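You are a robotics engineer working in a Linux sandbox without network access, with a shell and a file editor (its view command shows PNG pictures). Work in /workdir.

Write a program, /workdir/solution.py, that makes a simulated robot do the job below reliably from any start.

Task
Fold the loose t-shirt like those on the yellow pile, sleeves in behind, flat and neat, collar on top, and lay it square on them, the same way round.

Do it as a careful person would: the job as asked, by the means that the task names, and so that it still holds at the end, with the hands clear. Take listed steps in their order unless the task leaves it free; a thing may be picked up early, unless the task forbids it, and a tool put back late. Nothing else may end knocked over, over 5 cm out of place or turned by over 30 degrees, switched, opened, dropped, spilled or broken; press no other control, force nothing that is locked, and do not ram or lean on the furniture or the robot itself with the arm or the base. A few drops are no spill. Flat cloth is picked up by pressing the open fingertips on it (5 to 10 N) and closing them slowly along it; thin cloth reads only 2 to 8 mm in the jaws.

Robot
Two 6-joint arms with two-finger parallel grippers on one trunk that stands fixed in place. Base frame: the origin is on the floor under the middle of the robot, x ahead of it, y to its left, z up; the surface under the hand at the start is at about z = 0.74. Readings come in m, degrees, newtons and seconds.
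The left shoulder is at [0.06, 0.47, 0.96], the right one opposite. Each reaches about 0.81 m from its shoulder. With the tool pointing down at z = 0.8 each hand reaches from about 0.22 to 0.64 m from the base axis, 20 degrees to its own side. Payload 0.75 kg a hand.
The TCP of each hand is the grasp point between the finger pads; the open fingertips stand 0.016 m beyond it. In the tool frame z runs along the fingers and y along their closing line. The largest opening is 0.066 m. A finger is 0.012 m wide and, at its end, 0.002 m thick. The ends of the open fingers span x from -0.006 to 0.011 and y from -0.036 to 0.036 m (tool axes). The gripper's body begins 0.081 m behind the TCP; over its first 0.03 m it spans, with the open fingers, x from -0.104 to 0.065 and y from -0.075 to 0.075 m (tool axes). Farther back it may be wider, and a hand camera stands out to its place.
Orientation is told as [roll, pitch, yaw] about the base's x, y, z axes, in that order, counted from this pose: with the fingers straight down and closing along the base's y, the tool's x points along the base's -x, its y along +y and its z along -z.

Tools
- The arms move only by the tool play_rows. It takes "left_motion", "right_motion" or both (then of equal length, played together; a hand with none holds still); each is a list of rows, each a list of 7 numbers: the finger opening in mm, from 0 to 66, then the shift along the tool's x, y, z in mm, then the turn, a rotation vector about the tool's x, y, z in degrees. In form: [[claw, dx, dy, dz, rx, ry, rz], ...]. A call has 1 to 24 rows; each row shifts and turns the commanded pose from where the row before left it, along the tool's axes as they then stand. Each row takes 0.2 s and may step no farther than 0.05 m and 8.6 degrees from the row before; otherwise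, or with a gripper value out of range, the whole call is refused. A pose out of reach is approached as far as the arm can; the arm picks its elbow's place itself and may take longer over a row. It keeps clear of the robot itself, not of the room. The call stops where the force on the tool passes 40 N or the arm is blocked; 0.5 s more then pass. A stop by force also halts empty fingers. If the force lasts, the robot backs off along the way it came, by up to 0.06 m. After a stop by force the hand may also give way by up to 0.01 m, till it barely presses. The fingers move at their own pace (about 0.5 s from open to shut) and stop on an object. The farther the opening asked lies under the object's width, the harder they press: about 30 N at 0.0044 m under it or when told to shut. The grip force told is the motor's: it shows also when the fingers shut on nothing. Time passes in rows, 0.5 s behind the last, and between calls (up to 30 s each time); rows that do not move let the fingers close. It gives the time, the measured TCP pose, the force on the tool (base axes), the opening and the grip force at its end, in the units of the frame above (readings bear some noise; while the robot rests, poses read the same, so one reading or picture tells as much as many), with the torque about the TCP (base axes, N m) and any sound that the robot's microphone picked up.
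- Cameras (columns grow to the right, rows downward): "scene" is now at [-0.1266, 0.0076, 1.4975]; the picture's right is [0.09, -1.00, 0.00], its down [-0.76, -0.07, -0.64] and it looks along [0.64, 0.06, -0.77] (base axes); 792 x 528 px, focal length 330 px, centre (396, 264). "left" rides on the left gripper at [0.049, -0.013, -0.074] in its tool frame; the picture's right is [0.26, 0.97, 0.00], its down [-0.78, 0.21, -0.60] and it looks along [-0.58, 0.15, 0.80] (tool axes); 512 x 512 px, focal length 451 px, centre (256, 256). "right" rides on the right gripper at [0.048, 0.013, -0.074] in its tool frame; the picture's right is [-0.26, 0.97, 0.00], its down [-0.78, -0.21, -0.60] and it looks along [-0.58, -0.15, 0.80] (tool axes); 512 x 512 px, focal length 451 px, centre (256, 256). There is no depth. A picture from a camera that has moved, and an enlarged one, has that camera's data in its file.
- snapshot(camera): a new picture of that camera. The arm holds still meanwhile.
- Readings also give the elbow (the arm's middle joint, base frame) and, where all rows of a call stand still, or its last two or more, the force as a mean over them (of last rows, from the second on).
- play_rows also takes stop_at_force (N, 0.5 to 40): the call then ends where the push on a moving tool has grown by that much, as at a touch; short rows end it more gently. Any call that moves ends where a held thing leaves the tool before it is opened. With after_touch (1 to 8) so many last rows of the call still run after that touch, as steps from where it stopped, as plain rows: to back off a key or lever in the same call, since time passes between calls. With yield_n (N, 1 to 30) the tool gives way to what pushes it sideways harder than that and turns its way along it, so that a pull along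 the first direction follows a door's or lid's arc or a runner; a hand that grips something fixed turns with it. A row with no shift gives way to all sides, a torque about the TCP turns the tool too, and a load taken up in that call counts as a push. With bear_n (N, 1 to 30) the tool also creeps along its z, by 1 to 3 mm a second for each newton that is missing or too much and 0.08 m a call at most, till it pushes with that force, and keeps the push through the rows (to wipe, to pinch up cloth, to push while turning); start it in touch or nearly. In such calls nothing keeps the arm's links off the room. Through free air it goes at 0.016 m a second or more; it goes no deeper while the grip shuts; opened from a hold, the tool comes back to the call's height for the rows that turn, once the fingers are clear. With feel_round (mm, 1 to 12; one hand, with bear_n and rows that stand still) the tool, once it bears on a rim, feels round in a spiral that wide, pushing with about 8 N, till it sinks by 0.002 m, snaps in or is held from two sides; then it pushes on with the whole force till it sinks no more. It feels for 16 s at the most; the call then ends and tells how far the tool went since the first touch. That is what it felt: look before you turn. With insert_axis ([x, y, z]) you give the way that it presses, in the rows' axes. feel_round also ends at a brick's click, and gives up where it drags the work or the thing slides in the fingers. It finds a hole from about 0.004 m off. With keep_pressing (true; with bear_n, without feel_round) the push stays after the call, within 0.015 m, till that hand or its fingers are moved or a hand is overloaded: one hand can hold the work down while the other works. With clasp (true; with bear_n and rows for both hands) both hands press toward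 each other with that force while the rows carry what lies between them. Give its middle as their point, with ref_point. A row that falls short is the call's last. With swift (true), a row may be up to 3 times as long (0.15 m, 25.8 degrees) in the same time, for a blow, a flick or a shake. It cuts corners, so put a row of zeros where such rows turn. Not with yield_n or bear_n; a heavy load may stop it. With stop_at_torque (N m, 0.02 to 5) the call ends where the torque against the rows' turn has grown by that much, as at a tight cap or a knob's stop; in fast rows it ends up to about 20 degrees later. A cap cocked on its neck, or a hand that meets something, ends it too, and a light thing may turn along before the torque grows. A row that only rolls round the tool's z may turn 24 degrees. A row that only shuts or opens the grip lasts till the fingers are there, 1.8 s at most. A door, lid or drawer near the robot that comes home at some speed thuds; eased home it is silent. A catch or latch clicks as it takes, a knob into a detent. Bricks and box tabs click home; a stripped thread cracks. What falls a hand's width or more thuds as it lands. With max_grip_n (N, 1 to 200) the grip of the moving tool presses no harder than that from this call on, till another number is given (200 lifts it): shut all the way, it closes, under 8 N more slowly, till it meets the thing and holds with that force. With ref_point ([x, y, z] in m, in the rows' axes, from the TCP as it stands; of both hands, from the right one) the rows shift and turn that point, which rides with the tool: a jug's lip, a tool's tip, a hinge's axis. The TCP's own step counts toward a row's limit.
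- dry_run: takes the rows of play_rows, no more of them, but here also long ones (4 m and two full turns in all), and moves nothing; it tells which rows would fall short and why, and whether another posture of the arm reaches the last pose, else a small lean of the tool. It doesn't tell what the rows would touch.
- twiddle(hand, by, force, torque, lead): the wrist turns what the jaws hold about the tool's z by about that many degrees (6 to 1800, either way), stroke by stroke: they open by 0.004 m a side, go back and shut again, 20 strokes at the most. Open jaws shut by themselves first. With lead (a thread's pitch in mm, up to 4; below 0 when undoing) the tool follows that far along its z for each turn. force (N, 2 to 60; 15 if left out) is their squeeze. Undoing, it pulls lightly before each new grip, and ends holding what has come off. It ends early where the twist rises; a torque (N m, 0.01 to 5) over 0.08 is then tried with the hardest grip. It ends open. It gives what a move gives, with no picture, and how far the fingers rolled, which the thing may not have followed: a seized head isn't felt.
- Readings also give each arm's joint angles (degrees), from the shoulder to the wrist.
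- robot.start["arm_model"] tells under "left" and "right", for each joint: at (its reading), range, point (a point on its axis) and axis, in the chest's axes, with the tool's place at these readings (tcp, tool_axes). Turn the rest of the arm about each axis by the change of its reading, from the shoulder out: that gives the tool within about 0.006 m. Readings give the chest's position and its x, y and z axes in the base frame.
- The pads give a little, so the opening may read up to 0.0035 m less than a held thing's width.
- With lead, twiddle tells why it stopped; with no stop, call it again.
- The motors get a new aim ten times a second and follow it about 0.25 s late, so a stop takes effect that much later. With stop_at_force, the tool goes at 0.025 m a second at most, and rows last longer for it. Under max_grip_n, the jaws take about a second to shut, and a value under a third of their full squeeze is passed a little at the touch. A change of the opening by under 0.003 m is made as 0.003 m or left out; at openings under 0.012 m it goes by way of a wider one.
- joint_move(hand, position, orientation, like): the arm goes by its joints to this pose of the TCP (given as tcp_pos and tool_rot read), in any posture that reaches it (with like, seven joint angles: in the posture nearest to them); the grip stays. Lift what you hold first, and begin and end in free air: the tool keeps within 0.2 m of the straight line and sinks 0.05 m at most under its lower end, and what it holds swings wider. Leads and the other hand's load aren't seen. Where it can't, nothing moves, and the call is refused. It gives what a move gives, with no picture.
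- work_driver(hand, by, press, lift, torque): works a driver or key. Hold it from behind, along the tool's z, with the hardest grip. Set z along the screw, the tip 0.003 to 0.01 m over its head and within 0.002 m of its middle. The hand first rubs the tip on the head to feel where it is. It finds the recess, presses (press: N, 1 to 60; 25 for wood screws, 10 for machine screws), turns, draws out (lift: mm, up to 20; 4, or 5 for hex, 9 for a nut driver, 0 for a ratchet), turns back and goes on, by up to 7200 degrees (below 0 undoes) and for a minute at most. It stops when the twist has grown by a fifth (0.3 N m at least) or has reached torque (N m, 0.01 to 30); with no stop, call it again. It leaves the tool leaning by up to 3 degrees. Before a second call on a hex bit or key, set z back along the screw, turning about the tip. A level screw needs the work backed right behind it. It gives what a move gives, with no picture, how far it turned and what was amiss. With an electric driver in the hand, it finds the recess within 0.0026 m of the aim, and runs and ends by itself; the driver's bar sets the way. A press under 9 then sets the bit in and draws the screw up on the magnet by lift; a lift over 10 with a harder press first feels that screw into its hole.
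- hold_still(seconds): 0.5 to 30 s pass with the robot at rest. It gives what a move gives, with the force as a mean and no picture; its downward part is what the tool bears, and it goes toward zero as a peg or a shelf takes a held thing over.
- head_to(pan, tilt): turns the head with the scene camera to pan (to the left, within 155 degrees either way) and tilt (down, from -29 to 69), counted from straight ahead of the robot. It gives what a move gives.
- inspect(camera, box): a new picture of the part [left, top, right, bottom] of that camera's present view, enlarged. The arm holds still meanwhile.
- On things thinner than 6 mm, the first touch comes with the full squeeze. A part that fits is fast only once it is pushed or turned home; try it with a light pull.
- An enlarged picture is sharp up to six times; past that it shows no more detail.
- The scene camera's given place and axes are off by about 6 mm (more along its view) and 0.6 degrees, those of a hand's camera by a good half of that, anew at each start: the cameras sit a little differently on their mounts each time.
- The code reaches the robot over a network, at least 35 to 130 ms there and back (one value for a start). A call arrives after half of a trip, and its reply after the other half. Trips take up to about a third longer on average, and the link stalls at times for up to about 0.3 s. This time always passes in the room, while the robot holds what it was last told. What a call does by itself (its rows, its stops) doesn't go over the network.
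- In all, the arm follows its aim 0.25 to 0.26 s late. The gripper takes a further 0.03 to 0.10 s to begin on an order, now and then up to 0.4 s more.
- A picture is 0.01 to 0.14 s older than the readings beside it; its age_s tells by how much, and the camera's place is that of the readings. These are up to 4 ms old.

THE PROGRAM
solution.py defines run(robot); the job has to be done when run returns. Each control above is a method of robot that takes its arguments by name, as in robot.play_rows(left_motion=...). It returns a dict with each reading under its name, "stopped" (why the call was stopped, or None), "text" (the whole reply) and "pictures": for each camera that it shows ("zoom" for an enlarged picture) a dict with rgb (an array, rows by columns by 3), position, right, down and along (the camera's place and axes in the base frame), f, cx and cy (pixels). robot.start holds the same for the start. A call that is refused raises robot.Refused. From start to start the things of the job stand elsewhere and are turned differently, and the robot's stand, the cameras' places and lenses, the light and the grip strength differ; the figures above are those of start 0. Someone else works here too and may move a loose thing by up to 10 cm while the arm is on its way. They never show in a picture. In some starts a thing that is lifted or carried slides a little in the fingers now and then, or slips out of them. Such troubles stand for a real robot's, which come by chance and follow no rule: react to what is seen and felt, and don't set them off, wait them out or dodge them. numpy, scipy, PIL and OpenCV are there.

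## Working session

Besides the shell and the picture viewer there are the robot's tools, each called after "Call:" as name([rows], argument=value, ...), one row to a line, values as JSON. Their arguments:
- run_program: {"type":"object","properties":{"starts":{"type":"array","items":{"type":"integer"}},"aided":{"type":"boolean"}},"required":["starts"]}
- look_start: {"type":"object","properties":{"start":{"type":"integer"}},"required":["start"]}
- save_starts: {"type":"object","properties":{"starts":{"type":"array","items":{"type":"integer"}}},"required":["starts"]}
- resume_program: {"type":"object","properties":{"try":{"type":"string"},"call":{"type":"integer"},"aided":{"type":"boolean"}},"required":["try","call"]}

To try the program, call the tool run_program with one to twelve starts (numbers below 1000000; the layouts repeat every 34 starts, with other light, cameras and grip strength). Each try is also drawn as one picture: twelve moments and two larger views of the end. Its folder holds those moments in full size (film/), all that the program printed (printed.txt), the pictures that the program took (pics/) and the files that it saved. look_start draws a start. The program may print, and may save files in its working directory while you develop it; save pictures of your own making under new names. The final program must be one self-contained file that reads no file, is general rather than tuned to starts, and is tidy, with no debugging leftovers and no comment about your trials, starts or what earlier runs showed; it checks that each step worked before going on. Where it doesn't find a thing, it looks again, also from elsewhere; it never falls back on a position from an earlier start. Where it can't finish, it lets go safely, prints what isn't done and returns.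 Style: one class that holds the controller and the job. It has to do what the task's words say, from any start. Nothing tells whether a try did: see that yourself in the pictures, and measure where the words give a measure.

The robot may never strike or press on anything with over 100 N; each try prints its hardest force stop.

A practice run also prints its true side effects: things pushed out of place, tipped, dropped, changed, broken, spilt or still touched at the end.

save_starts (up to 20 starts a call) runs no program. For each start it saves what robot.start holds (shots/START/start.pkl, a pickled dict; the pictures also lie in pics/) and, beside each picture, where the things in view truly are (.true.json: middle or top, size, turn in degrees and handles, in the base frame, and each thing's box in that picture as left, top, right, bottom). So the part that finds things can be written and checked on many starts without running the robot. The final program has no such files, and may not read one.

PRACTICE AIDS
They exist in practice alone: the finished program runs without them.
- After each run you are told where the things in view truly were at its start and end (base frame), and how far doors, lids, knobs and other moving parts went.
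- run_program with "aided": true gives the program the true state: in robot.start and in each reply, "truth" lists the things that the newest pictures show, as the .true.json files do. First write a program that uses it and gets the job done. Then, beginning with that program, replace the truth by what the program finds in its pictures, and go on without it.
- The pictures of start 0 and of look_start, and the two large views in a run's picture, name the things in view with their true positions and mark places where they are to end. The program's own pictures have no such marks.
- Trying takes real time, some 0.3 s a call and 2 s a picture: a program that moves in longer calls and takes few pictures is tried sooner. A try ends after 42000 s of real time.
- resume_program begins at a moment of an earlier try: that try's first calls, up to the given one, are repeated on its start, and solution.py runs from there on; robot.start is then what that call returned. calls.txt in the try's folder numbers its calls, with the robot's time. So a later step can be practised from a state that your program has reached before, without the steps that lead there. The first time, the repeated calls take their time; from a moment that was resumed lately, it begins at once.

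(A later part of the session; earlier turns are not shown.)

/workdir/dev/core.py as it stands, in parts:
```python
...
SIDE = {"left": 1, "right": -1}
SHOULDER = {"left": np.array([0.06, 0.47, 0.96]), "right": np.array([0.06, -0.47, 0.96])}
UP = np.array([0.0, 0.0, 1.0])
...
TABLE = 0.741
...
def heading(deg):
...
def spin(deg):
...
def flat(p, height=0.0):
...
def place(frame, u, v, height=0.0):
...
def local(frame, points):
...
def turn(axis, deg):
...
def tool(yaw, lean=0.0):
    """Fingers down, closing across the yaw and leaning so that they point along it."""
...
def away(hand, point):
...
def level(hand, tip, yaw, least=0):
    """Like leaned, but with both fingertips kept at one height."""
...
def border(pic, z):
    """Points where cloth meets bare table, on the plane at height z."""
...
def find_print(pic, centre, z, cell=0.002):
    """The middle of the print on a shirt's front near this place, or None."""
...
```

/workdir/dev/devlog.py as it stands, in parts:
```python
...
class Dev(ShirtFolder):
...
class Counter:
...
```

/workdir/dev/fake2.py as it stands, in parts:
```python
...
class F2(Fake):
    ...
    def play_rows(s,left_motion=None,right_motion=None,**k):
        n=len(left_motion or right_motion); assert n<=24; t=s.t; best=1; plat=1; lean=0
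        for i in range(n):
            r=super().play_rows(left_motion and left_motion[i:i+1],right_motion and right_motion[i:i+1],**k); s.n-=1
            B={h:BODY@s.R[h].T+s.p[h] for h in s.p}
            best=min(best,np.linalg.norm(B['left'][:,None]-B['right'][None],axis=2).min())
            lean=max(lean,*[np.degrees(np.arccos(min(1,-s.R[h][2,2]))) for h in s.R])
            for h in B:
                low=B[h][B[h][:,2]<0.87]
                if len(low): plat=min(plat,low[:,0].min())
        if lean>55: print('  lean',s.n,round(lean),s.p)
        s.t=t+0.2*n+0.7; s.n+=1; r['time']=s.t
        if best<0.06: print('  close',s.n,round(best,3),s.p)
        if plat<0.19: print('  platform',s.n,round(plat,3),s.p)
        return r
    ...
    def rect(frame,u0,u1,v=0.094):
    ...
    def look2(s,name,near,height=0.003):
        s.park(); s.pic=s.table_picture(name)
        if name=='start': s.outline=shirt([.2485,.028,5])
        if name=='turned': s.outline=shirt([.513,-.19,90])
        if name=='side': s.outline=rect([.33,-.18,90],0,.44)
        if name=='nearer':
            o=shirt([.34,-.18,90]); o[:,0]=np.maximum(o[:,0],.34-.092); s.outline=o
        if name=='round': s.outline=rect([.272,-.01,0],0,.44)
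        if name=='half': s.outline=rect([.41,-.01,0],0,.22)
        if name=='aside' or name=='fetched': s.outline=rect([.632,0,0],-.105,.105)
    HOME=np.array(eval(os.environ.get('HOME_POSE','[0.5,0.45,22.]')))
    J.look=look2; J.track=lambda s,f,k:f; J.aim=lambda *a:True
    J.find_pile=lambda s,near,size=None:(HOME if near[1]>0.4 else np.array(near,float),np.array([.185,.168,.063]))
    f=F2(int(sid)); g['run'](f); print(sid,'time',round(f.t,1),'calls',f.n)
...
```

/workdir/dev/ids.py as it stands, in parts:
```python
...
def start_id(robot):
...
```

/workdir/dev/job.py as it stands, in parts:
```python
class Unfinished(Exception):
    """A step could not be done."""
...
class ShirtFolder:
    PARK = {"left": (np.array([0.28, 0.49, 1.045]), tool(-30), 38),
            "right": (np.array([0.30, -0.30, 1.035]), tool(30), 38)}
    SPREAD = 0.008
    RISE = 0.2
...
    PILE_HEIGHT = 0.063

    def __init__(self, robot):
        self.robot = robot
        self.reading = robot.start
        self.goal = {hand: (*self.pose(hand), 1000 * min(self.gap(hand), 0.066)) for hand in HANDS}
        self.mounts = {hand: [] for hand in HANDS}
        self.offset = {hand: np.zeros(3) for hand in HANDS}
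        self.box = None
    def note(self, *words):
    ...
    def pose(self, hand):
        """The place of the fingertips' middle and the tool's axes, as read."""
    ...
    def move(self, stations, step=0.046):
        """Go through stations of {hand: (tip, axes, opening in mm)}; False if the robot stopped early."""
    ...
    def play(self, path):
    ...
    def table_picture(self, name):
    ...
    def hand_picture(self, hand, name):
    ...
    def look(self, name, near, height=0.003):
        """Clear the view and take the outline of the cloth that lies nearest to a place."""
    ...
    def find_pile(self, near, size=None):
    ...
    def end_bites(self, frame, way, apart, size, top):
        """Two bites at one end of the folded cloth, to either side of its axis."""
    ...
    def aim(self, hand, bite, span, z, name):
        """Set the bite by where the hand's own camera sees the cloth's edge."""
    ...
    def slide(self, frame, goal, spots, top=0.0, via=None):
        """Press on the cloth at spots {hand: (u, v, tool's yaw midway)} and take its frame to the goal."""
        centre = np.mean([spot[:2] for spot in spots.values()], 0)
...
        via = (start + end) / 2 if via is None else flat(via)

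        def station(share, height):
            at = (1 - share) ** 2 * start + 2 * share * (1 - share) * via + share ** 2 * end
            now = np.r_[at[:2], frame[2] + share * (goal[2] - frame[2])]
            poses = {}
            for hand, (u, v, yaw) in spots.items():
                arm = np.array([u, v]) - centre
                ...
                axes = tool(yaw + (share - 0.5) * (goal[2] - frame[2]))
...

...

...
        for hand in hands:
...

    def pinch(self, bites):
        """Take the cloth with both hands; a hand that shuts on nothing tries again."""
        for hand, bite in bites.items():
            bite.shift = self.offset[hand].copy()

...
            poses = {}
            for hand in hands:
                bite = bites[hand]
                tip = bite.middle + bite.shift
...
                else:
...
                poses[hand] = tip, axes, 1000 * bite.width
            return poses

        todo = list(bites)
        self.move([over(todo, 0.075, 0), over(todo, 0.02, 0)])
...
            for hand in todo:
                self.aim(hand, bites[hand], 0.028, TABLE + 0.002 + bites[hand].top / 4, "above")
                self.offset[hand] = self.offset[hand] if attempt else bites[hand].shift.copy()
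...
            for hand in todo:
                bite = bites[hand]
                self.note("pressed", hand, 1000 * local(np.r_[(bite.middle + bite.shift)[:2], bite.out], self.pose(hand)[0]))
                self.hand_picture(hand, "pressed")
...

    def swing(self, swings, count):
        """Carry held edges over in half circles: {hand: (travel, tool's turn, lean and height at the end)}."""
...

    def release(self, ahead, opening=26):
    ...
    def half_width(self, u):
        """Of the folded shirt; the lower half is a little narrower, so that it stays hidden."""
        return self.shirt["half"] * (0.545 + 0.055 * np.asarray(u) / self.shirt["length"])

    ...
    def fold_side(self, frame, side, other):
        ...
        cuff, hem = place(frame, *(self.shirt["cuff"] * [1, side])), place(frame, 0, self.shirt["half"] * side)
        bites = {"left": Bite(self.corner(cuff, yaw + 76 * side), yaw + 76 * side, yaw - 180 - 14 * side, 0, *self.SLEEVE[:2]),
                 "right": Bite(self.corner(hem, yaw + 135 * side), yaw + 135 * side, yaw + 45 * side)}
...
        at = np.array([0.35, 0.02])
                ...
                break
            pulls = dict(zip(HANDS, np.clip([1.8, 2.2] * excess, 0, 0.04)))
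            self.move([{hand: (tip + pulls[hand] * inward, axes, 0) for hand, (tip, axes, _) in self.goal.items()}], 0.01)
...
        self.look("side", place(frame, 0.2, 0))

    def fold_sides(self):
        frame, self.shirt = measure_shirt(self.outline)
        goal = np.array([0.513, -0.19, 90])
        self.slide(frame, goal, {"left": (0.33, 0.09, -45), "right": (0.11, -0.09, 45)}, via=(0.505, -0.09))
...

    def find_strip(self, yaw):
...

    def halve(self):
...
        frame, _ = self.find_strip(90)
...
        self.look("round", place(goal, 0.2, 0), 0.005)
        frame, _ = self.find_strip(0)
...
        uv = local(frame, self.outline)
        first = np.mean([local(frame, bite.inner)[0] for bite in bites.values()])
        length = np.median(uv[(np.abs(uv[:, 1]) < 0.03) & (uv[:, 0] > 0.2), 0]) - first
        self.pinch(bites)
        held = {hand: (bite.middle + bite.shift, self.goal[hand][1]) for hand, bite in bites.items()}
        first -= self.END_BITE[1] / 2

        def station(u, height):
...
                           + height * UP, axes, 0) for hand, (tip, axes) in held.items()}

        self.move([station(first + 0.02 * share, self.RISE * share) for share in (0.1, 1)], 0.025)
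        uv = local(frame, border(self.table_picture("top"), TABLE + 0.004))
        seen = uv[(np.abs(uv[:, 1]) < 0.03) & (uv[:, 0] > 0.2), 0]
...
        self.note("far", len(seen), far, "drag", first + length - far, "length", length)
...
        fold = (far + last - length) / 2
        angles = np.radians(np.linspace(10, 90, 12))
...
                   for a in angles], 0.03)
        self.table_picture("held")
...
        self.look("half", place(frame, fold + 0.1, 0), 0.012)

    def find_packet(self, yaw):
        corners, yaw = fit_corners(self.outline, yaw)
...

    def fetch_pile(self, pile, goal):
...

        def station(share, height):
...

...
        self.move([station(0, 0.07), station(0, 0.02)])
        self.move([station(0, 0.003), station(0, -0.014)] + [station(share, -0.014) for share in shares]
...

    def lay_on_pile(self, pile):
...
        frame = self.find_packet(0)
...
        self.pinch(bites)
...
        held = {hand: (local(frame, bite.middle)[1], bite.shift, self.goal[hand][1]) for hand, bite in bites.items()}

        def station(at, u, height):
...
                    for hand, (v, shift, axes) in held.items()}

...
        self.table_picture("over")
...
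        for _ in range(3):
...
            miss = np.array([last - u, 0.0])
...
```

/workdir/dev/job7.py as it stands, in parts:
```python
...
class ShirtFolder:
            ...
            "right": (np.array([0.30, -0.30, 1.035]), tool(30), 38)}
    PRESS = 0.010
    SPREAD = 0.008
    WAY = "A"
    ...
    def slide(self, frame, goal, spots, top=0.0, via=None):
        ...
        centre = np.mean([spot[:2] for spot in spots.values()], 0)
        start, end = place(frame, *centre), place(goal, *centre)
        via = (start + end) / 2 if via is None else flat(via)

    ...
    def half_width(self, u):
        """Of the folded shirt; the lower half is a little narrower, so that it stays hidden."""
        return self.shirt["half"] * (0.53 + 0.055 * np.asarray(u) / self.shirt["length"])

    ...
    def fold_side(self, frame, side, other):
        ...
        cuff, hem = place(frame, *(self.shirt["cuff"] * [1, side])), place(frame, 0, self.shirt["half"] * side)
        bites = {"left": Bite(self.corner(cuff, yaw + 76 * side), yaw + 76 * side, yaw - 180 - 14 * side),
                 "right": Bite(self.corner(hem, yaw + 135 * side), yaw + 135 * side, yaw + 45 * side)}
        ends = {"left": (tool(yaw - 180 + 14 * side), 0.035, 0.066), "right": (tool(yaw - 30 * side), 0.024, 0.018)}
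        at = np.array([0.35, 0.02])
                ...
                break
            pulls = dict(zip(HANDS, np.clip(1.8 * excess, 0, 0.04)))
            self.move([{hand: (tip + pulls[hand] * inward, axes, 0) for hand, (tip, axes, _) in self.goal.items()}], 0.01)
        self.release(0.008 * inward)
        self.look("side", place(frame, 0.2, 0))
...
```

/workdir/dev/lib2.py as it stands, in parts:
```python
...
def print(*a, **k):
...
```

View /workdir/view/a.png

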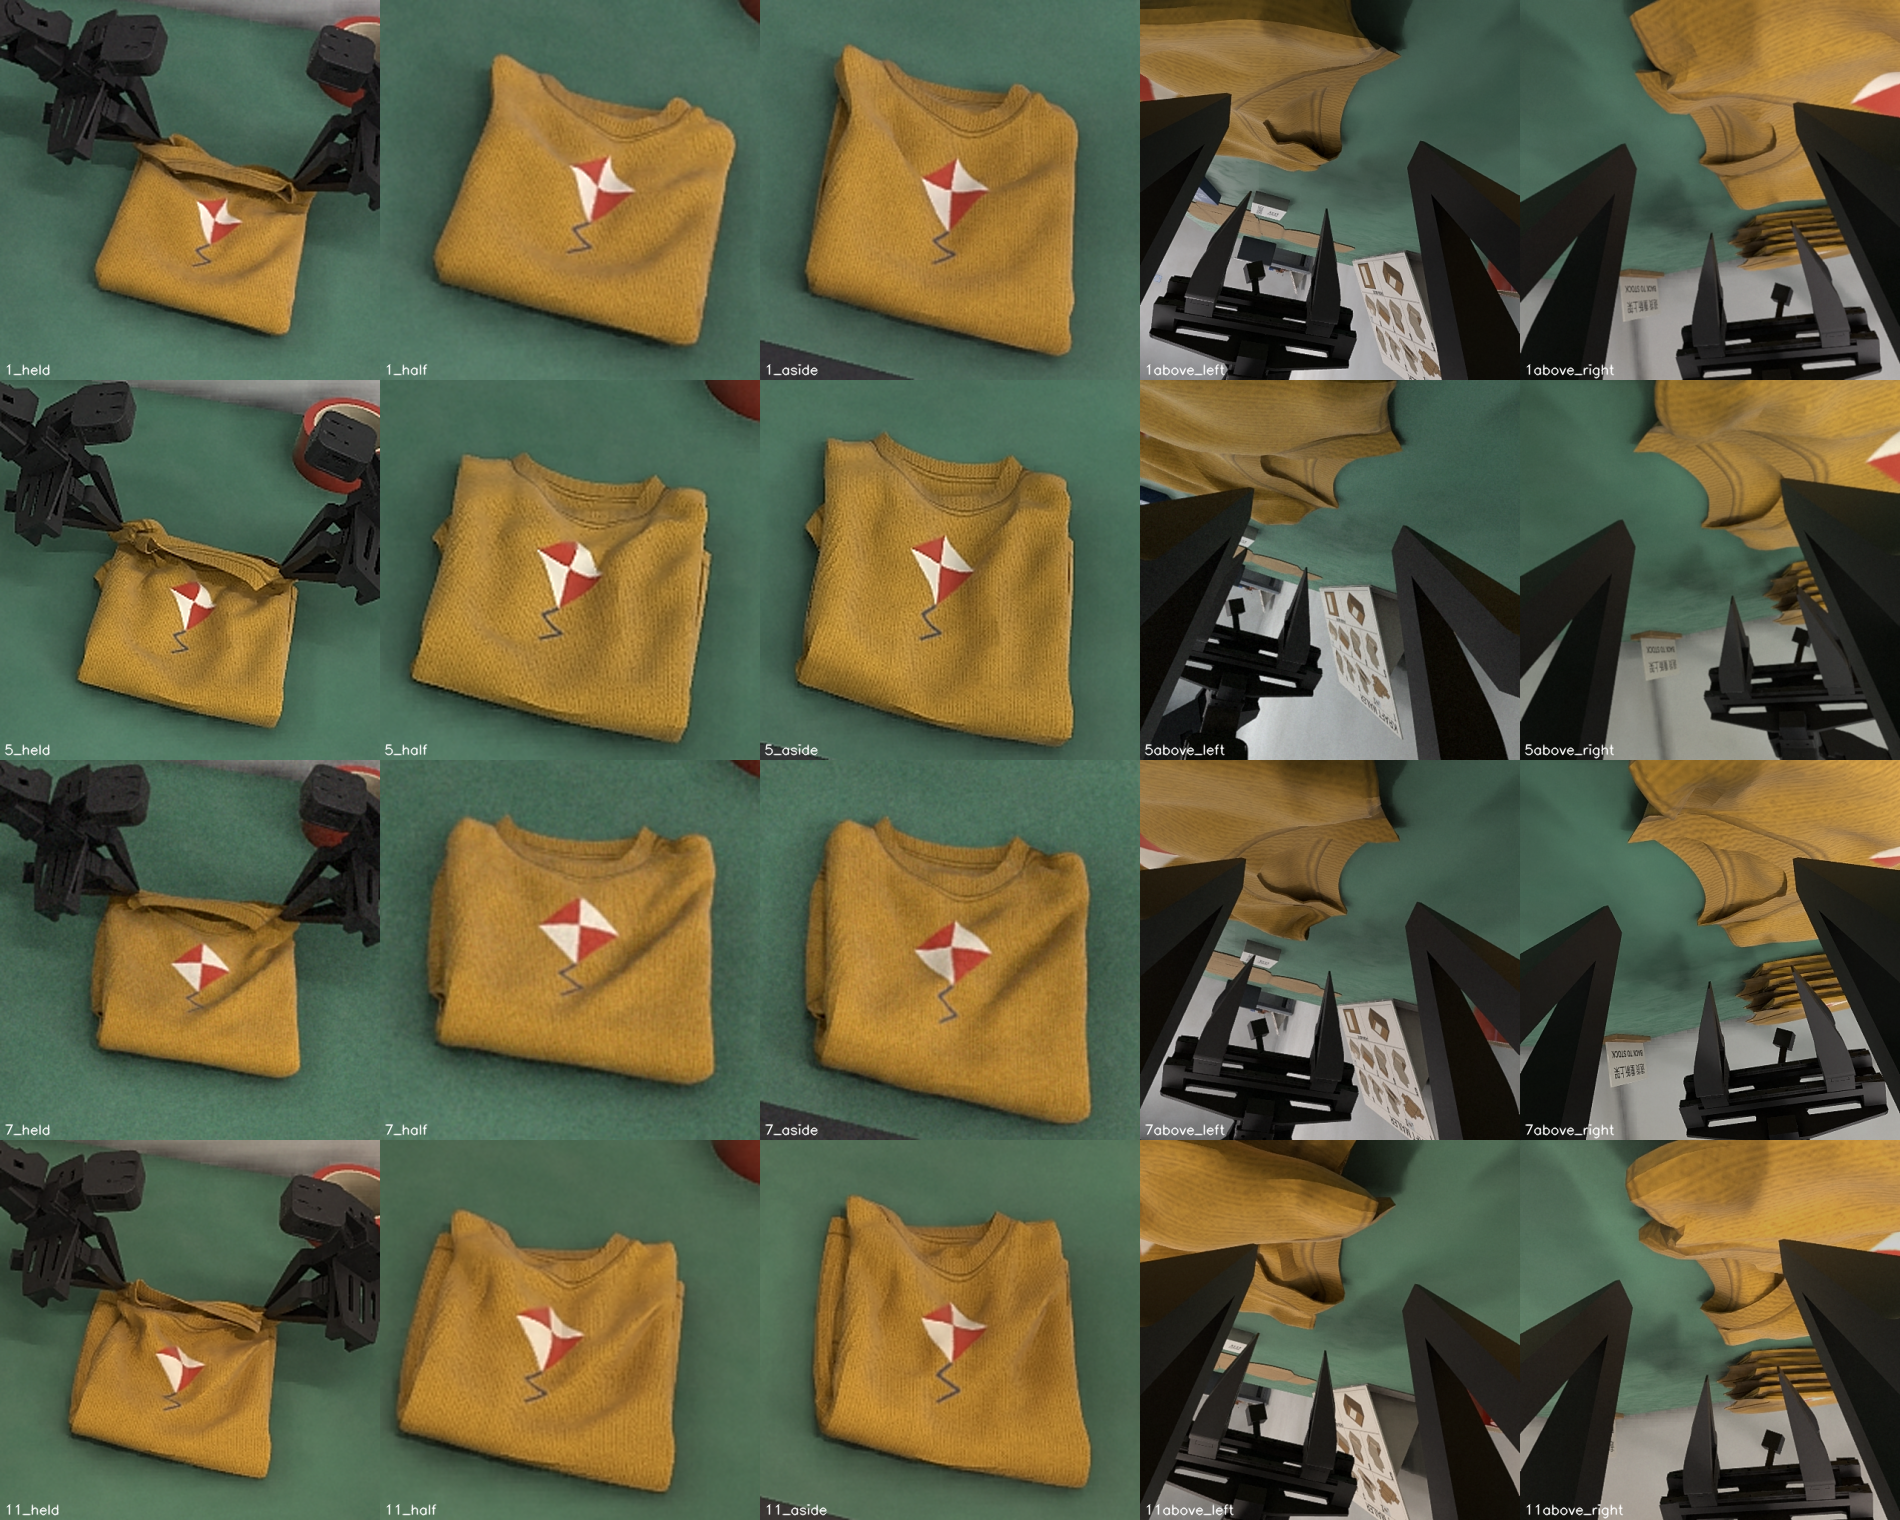

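```bash
cd /workdir/dev; cp job.py job7.py; python3 - <<'E'
s=open('job.py').read()
def between(a,b,new):
    global s
    i=s.index(a); j=s.index(b,i) if b else len(s)
    s=s[:i]+new+s[j:]
between('    PRESS = 0.010','    PILE_HEIGHT','''    SPREAD = 0.008
    RISE = 0.2
    TAUT = 0.004
    LAND = (0.032, 0.008)
    SLEEVE = (0.030, 0.038, 0.008, 0)
    END_BITE = (0.040, 0.050)
    CARRY = (0.035, 0.045)
''')
s=s.replace('''        start, end = place(frame, *centre), place(goal, *centre)
''','''        start = place(frame, *centre) + np.mean([self.offset[hand] for hand in spots], 0)
        end = place(goal, *centre)
''')
between('    def pinch(self','    def swing','''    def shut(self, hands, press):
        """Close the fingers slowly while they bear on the cloth; False if the robot stopped early."""
        rows = [{} for _ in range(int(max(1000 * self.gap(hand) - 9 for hand in hands) / 5) + 3)]
        for hand in hands:
            (tip, axes, gap), at = self.goal[hand], self.pose(hand)[0]
            sink = press * np.interp(np.linalg.norm((at - SHOULDER[hand])[:2]), [0.45, 0.68], [0.009, 0.013])
            gaps = [*np.linspace(min(gap, max(1000 * self.gap(hand), 9)), 9, len(rows) - 1), 0]
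            for row, gap in zip(rows, gaps):
                row[hand] = np.r_[tip[:2], at[2] - sink], axes, gap
        return self.play(rows)

    def pinch(self, bites):
        """Take the cloth with both hands; a hand that shuts on nothing tries again."""
        for hand, bite in bites.items():
            bite.shift = self.offset[hand].copy()

        def over(hands, height, tilt):
            poses = {}
            for hand in hands:
                bite = bites[hand]
                tip = bite.middle + bite.shift
                dip = tilt + 1.1 + 0.7 * away(hand, tip) @ heading(bite.out) + 40 * bite.top
                axes = turn(heading(bite.out + 90), dip) @ level(hand, tip, bite.yaw, bite.lean)
                if height > 0:
                    tip = tip + (height + bite.top) * UP
                else:
                    tip = tip + (height + 0.007 * np.hypot(*axes[:2, 2])) * UP - 0.005 * away(hand, tip)
                poses[hand] = tip, axes, 1000 * bite.width
            return poses

        todo = list(bites)
        self.move([over(todo, 0.075, 0), over(todo, 0.02, 0)])
        for attempt, (tilt, press) in enumerate(((0, 1), (1.5, 1.2), (-1, 1.2), (3, 1.4))):
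            for hand in todo:
                self.aim(hand, bites[hand], 0.028, TABLE + 0.002 + bites[hand].top / 4, "above")
                self.offset[hand] = self.offset[hand] if attempt else bites[hand].shift.copy()
            self.move([over(todo, height, tilt) for height in (0.018, 0.008, 0, -0.008, -0.008)])
            for hand in todo:
                bite = bites[hand]
                self.note("pressed", hand, 1000 * local(np.r_[(bite.middle + bite.shift)[:2], bite.out], self.pose(hand)[0]))
                self.hand_picture(hand, "pressed")
            any(self.shut(todo, press) for _ in range(3))
            for hand in todo:
                self.hand_picture(hand, "pinched")
            todo = [hand for hand in todo if self.gap(hand) < 0.0008]
            if not todo:
                return
            self.move([over(todo, 0.012, 0), over(todo, 0.04, 0), over(todo, 0.02, 0)])
        self.release(np.zeros(3))
        raise Unfinished("the fingers got no hold of the cloth")

''')
s=s.replace("(0.53 + 0.055 *","(0.545 + 0.055 *")
s=s.replace('''yaw + 76 * side, yaw - 180 - 14 * side),''','''yaw + 76 * side, yaw - 180 - 14 * side, 0, *self.SLEEVE[:2]),''')
s=s.replace('''ends = {"left": (tool(yaw - 180 + 14 * side), 0.035, 0.066), "right": (tool(yaw - 30 * side), 0.024, 0.018)}''',
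'''ends = {"left": (turn(heading(yaw), -side * self.SLEEVE[3]) @ tool(yaw - 180 + 14 * side), 0.035, 0.062),
                "right": (tool(yaw - 30 * side), 0.024, 0.010)}''')
s=s.replace("np.clip(1.8 * excess, 0, 0.04)","np.clip([1.8, 2.2] * excess, 0, 0.04)")
s=s.replace("self.release(0.008 * inward)","self.release(self.SLEEVE[2] * inward)")
between('    def halve(self','    def find_packet','''    def halve(self):
        """Turn the strip so that its collar is near, and lay the upper half over the lower one."""
        frame, _ = self.find_strip(90)
        goal = np.array([0.712, -0.01, 180])
        self.slide(frame, goal, {"left": (0.37, 0.0, -135), "right": (0.125, 0.0, 0)}, top=0.015, via=(0.44, 0.0))
        self.look("round", place(goal, 0.2, 0), 0.005)
        frame, _ = self.find_strip(0)
        bites = self.end_bites(frame, -1, 0.07, self.END_BITE, 0.008)
        uv = local(frame, self.outline)
        first = np.mean([local(frame, bite.inner)[0] for bite in bites.values()])
        length = np.median(uv[(np.abs(uv[:, 1]) < 0.03) & (uv[:, 0] > 0.2), 0]) - first
        self.pinch(bites)
        held = {hand: (bite.middle + bite.shift, self.goal[hand][1]) for hand, bite in bites.items()}
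        first -= self.END_BITE[1] / 2

        def station(u, height):
            return {hand: (tip + (u - first) * heading(frame[2]) + SIDE[hand] * self.TAUT * heading(frame[2] + 90)
                           + height * UP, axes, 0) for hand, (tip, axes) in held.items()}

        self.move([station(first + 0.02 * share, self.RISE * share) for share in (0.1, 1)], 0.025)
        uv = local(frame, border(self.table_picture("top"), TABLE + 0.004))
        seen = uv[(np.abs(uv[:, 1]) < 0.03) & (uv[:, 0] > 0.2), 0]
        far = np.median(seen) if len(seen) > 5 else first + length - 1.9 * self.RISE ** 2
        self.note("far", len(seen), far, "drag", first + length - far, "length", length)
        last = far - (self.END_BITE[0] - 0.02)
        fold = (far + last - length) / 2
        angles = np.radians(np.linspace(10, 90, 12))
        low = self.LAND[0]
        self.move([station(fold + (last - fold) * np.sin(a), low + (0.9 * (last - fold) - low) * np.cos(a))
                   for a in angles], 0.03)
        self.table_picture("held")
        self.release(heading(frame[2]) * self.LAND[1], 30)
        self.look("half", place(frame, fold + 0.1, 0), 0.012)

''')
between('    def fetch_pile',None,'''    def fetch_pile(self, pile, goal):
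        """Press on the pile and draw it round the packet to the goal."""
        via = np.array([min(pile[0], goal[0] + 0.02), (pile[1] + goal[1]) / 2, (pile[2] + goal[2]) / 2])

        def station(share, height):
            at = (1 - share) ** 2 * pile + 2 * share * (1 - share) * via + share ** 2 * goal
            return {"left": (flat(at, self.PILE_HEIGHT + height), tool(at[2] - via[2]), 62)}

        shares = np.linspace(0, 1, int(np.linalg.norm((goal - pile)[:2]) / 0.022) + 2)
        self.move([station(0, 0.07), station(0, 0.02)])
        self.move([station(0, 0.003), station(0, -0.014)] + [station(share, -0.014) for share in shares]
                  + [station(1, height) for height in (-0.014, 0.02, 0.07)])

    def lay_on_pile(self, pile):
        """Take the packet by its fold and draw it up over the pile's collar end."""
        frame = self.find_packet(0)
        mark = find_print(self.pic, frame, TABLE + 0.033)
        self.note("print", None if mark is None else 1000 * local(frame, mark))
        bites = self.end_bites(frame, -1, 0.064, self.CARRY, 0.022)
        last = np.mean([local(frame, bite.inner)[0] for bite in bites.values()]) - 0.006
        self.pinch(bites)
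        first = np.mean([local(frame, bite.middle)[0] for bite in bites.values()])
        held = {hand: (local(frame, bite.middle)[1], bite.shift, self.goal[hand][1]) for hand, bite in bites.items()}

        def station(at, u, height):
            return {hand: (place(at, u, v + SIDE[hand] * 0.003, height) + shift, turn(UP, at[2] - frame[2]) @ axes, 0)
                    for hand, (v, shift, axes) in held.items()}

        high, low = self.PILE_HEIGHT + 0.045, self.PILE_HEIGHT + 0.028
        self.move([station(frame, first, 0.02), station(frame, first - 0.008, high - 0.02),
                   station(pile, 0.12, high + 0.005), station(pile, 0.04, high)], step=0.016)
        self.table_picture("over")
        at, u = pile.copy(), last + 0.03
        self.move([station(at, u, low + 0.005)], step=0.016)
        for _ in range(3):
            seen = find_print(self.table_picture("laid"), pile, TABLE + self.PILE_HEIGHT + 0.03)
            miss = np.array([last - u, 0.0])
            if mark is not None and seen is not None:
                miss = local(frame, mark) - local(pile, seen) - [0.004, 0]
            self.note("miss", mark, seen, 1000 * miss, "open loop", 1000 * (last - u))
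            if miss[0] > -0.005 and abs(miss[1]) < 0.005:
                break
            u += np.clip(miss[0], -0.05, 0)
            at[:2] = place(at, 0, np.clip(miss[1], -0.025, 0.025))[:2]
            self.move([station(at, u, low)], step=0.008)
        self.release(-0.008 * heading(pile[2]), 36)

    def push_pile(self, hand, pile, goal):
        """Push the pile along an arc with the fingertips, low on its right side."""
        swing = np.clip(goal[2] - pile[2], -45, 45)
        way = local(np.r_[pile[:2], pile[2] + swing / 2], goal)
        reach = 0.092
        ahead, across = way @ spin(90)
        contact = np.clip(-reach * across / ahead - 0.01 * np.radians(swing) / ahead, -0.06, 0.06)
        self.note("push", hand, way, swing, contact)

        def station(share, back, height):
            angle = swing * share
            size = np.sinc(angle / 360) / np.sinc(swing / 360) * share
            at = pile[:2] + spin(pile[2] + angle / 2) @ way * size
            frame = np.r_[at, pile[2] + angle + 90]
            return {hand: (place(frame, -reach - back, contact, height), tool(frame[2], 35), 62)}

        shares = np.linspace(0, 1, int(np.linalg.norm(way) / 0.018) + 2)
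        self.move([station(0, 0.035, 0.2), station(0, 0.035, 0.04), station(0, 0.03, 0.012), station(0, 0.015, 0.01)]
                  + [station(share, 0, 0.01) for share in shares]
                  + [station(1, 0, 0.01), station(1, 0.035, 0.02), station(1, 0.045, 0.2)])

    def work(self):
        self.look("start", np.array([0.48, 0.0]))
        home, size = self.find_pile(np.array([0.45, 0.46, 0]))
        self.fold_sides()
        self.halve()
        goal = np.array([0.632, 0.0, 0])
        self.slide(self.find_packet(0), goal, {"right": (-0.04, 0.0, 42)}, top=0.025)
        self.look("aside", goal, 0.012)
        self.finish(size)

    def finish(self, size):
        home, _ = self.find_pile(np.array([0.45, 0.46, 0]), size)
        packet = self.find_packet(0)
        goal = np.r_[place(packet, -0.282, 0)[:2], packet[2]]
        pile = home
        for _ in range(3):
            self.fetch_pile(pile, goal)
            self.look("fetched", packet, 0.012)
            pile, _ = self.find_pile(goal, size)
            if np.abs(local(goal, pile)).max() < 0.02 and abs(pile[2] - goal[2]) < 8:
                break
        self.lay_on_pile(pile)
        size = size + [0.01, 0.01, 0.022]
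        self.look("stack", pile)
        pile, _ = self.find_pile(pile, size)
        share = (0.22 - pile[1]) / (home[1] - pile[1])
        goal = np.r_[pile[:2] + share * (home - pile)[:2], -10]
        for hand, goal in (("right", goal), ("left", home)):
            self.push_pile(hand, pile, goal)
            self.look("pushed", goal)
            pile, _ = self.find_pile(goal, size)
''')
open('job.py','w').write(s)
s=open('fake2.py').read()
s=s.replace("rect([.255,-.01,0],0,.44)","rect([.272,-.01,0],0,.44)").replace("rect([.34,-.01,0],0,.22)","rect([.41,-.01,0],0,.22)").replace("rect([.372,-.14,0],-.11,.11)","rect([.632,0,0],-.105,.105)")
s=s.replace("HOME if near[1]>0.4 else","HOME if near[1]>0.4 else").replace("if plat<0.17","if plat<0.19")
open('fake2.py','w').write(s)
E
cat > e8.py <<'E'
def run(robot):
    sid = start_id(robot); job = Dev(Counter(robot))
    job.RISE = (0.2, 0.17)[sid % 2]
    job.TAUT = (0.003, 0.008)[sid // 2 % 2]
    job.LAND = ((0.032, 0.008), (0.032, 0.02), (0.045, 0.012))[sid % 3]
    job.END_BITE = ((0.040, 0.050), (0.050, 0.060), (0.032, 0.042))[sid // 4]
    job.CARRY = ((0.035, 0.045), (0.026, 0.036), (0.045, 0.055))[(sid + sid // 3) % 3]
    job.SLEEVE = ((0.030, 0.038, 0.008, 0), (0.024, 0.032, 0.008, 0), (0.030, 0.038, 0.008, 25), (0.024, 0.032, 0.014, 25))[sid // 3]
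    job.note('start', sid, job.RISE, job.TAUT, job.LAND, job.END_BITE, job.CARRY, job.SLEEVE)
    try: job.work()
    except Exception: job.note(traceback.format_exc())
E
cat core.py job.py devlog.py ids.py e8.py > ../solution.py; python3 fake2.py 0 1 7 10 2>&1 | cut -c1-200 | head -50
python3 - <<'E'
from core import *
for side in (1,-1):
    R=turn(heading(90),-side*25)@tool(90-180+14*side); print(side,'fingers point',R[:,2].round(2),'inward',heading(90-90*side).round(1))
E
```

```text
0 time 153.0 calls 94
1 time 152.4 calls 94
7 time 153.2 calls 94
  platform 12 0.19 {'left': array([0.264, 0.154, 0.749]), 'right': array([ 0.349, -0.182,  0.749])}
  platform 15 0.19 {'left': array([0.264, 0.154, 0.74 ]), 'right': array([ 0.349, -0.182,  0.74 ])}
10 time 152.0 calls 94
1 fingers point [ 0.42 -0.   -0.91] inward [1. 0. 0.]
-1 fingers point [-0.42  0.   -0.91] inward [-1.  0.  0.]
```

```bash
cd /workdir/dev; sed -i 's/turn(heading(yaw), -side \* self.SLEEVE\[3\])/turn(heading(yaw), side * self.SLEEVE[3])/; s/np.array(\[0.513, -0.19, 90\])/np.array([0.521, -0.19, 90])/' job.py; sed -i 's/, 25)/, 18)/g' e8.py; sed -i 's/shirt(\[.513/shirt([.521/' fake2.py
cat core.py job.py devlog.py ids.py e8.py > ../solution.py; python3 fake2.py 0 7 10 2>&1 | cut -c1-200 | head -50
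```

```text
0 time 153.2 calls 94
7 time 153.4 calls 94
10 time 152.2 calls 94
```

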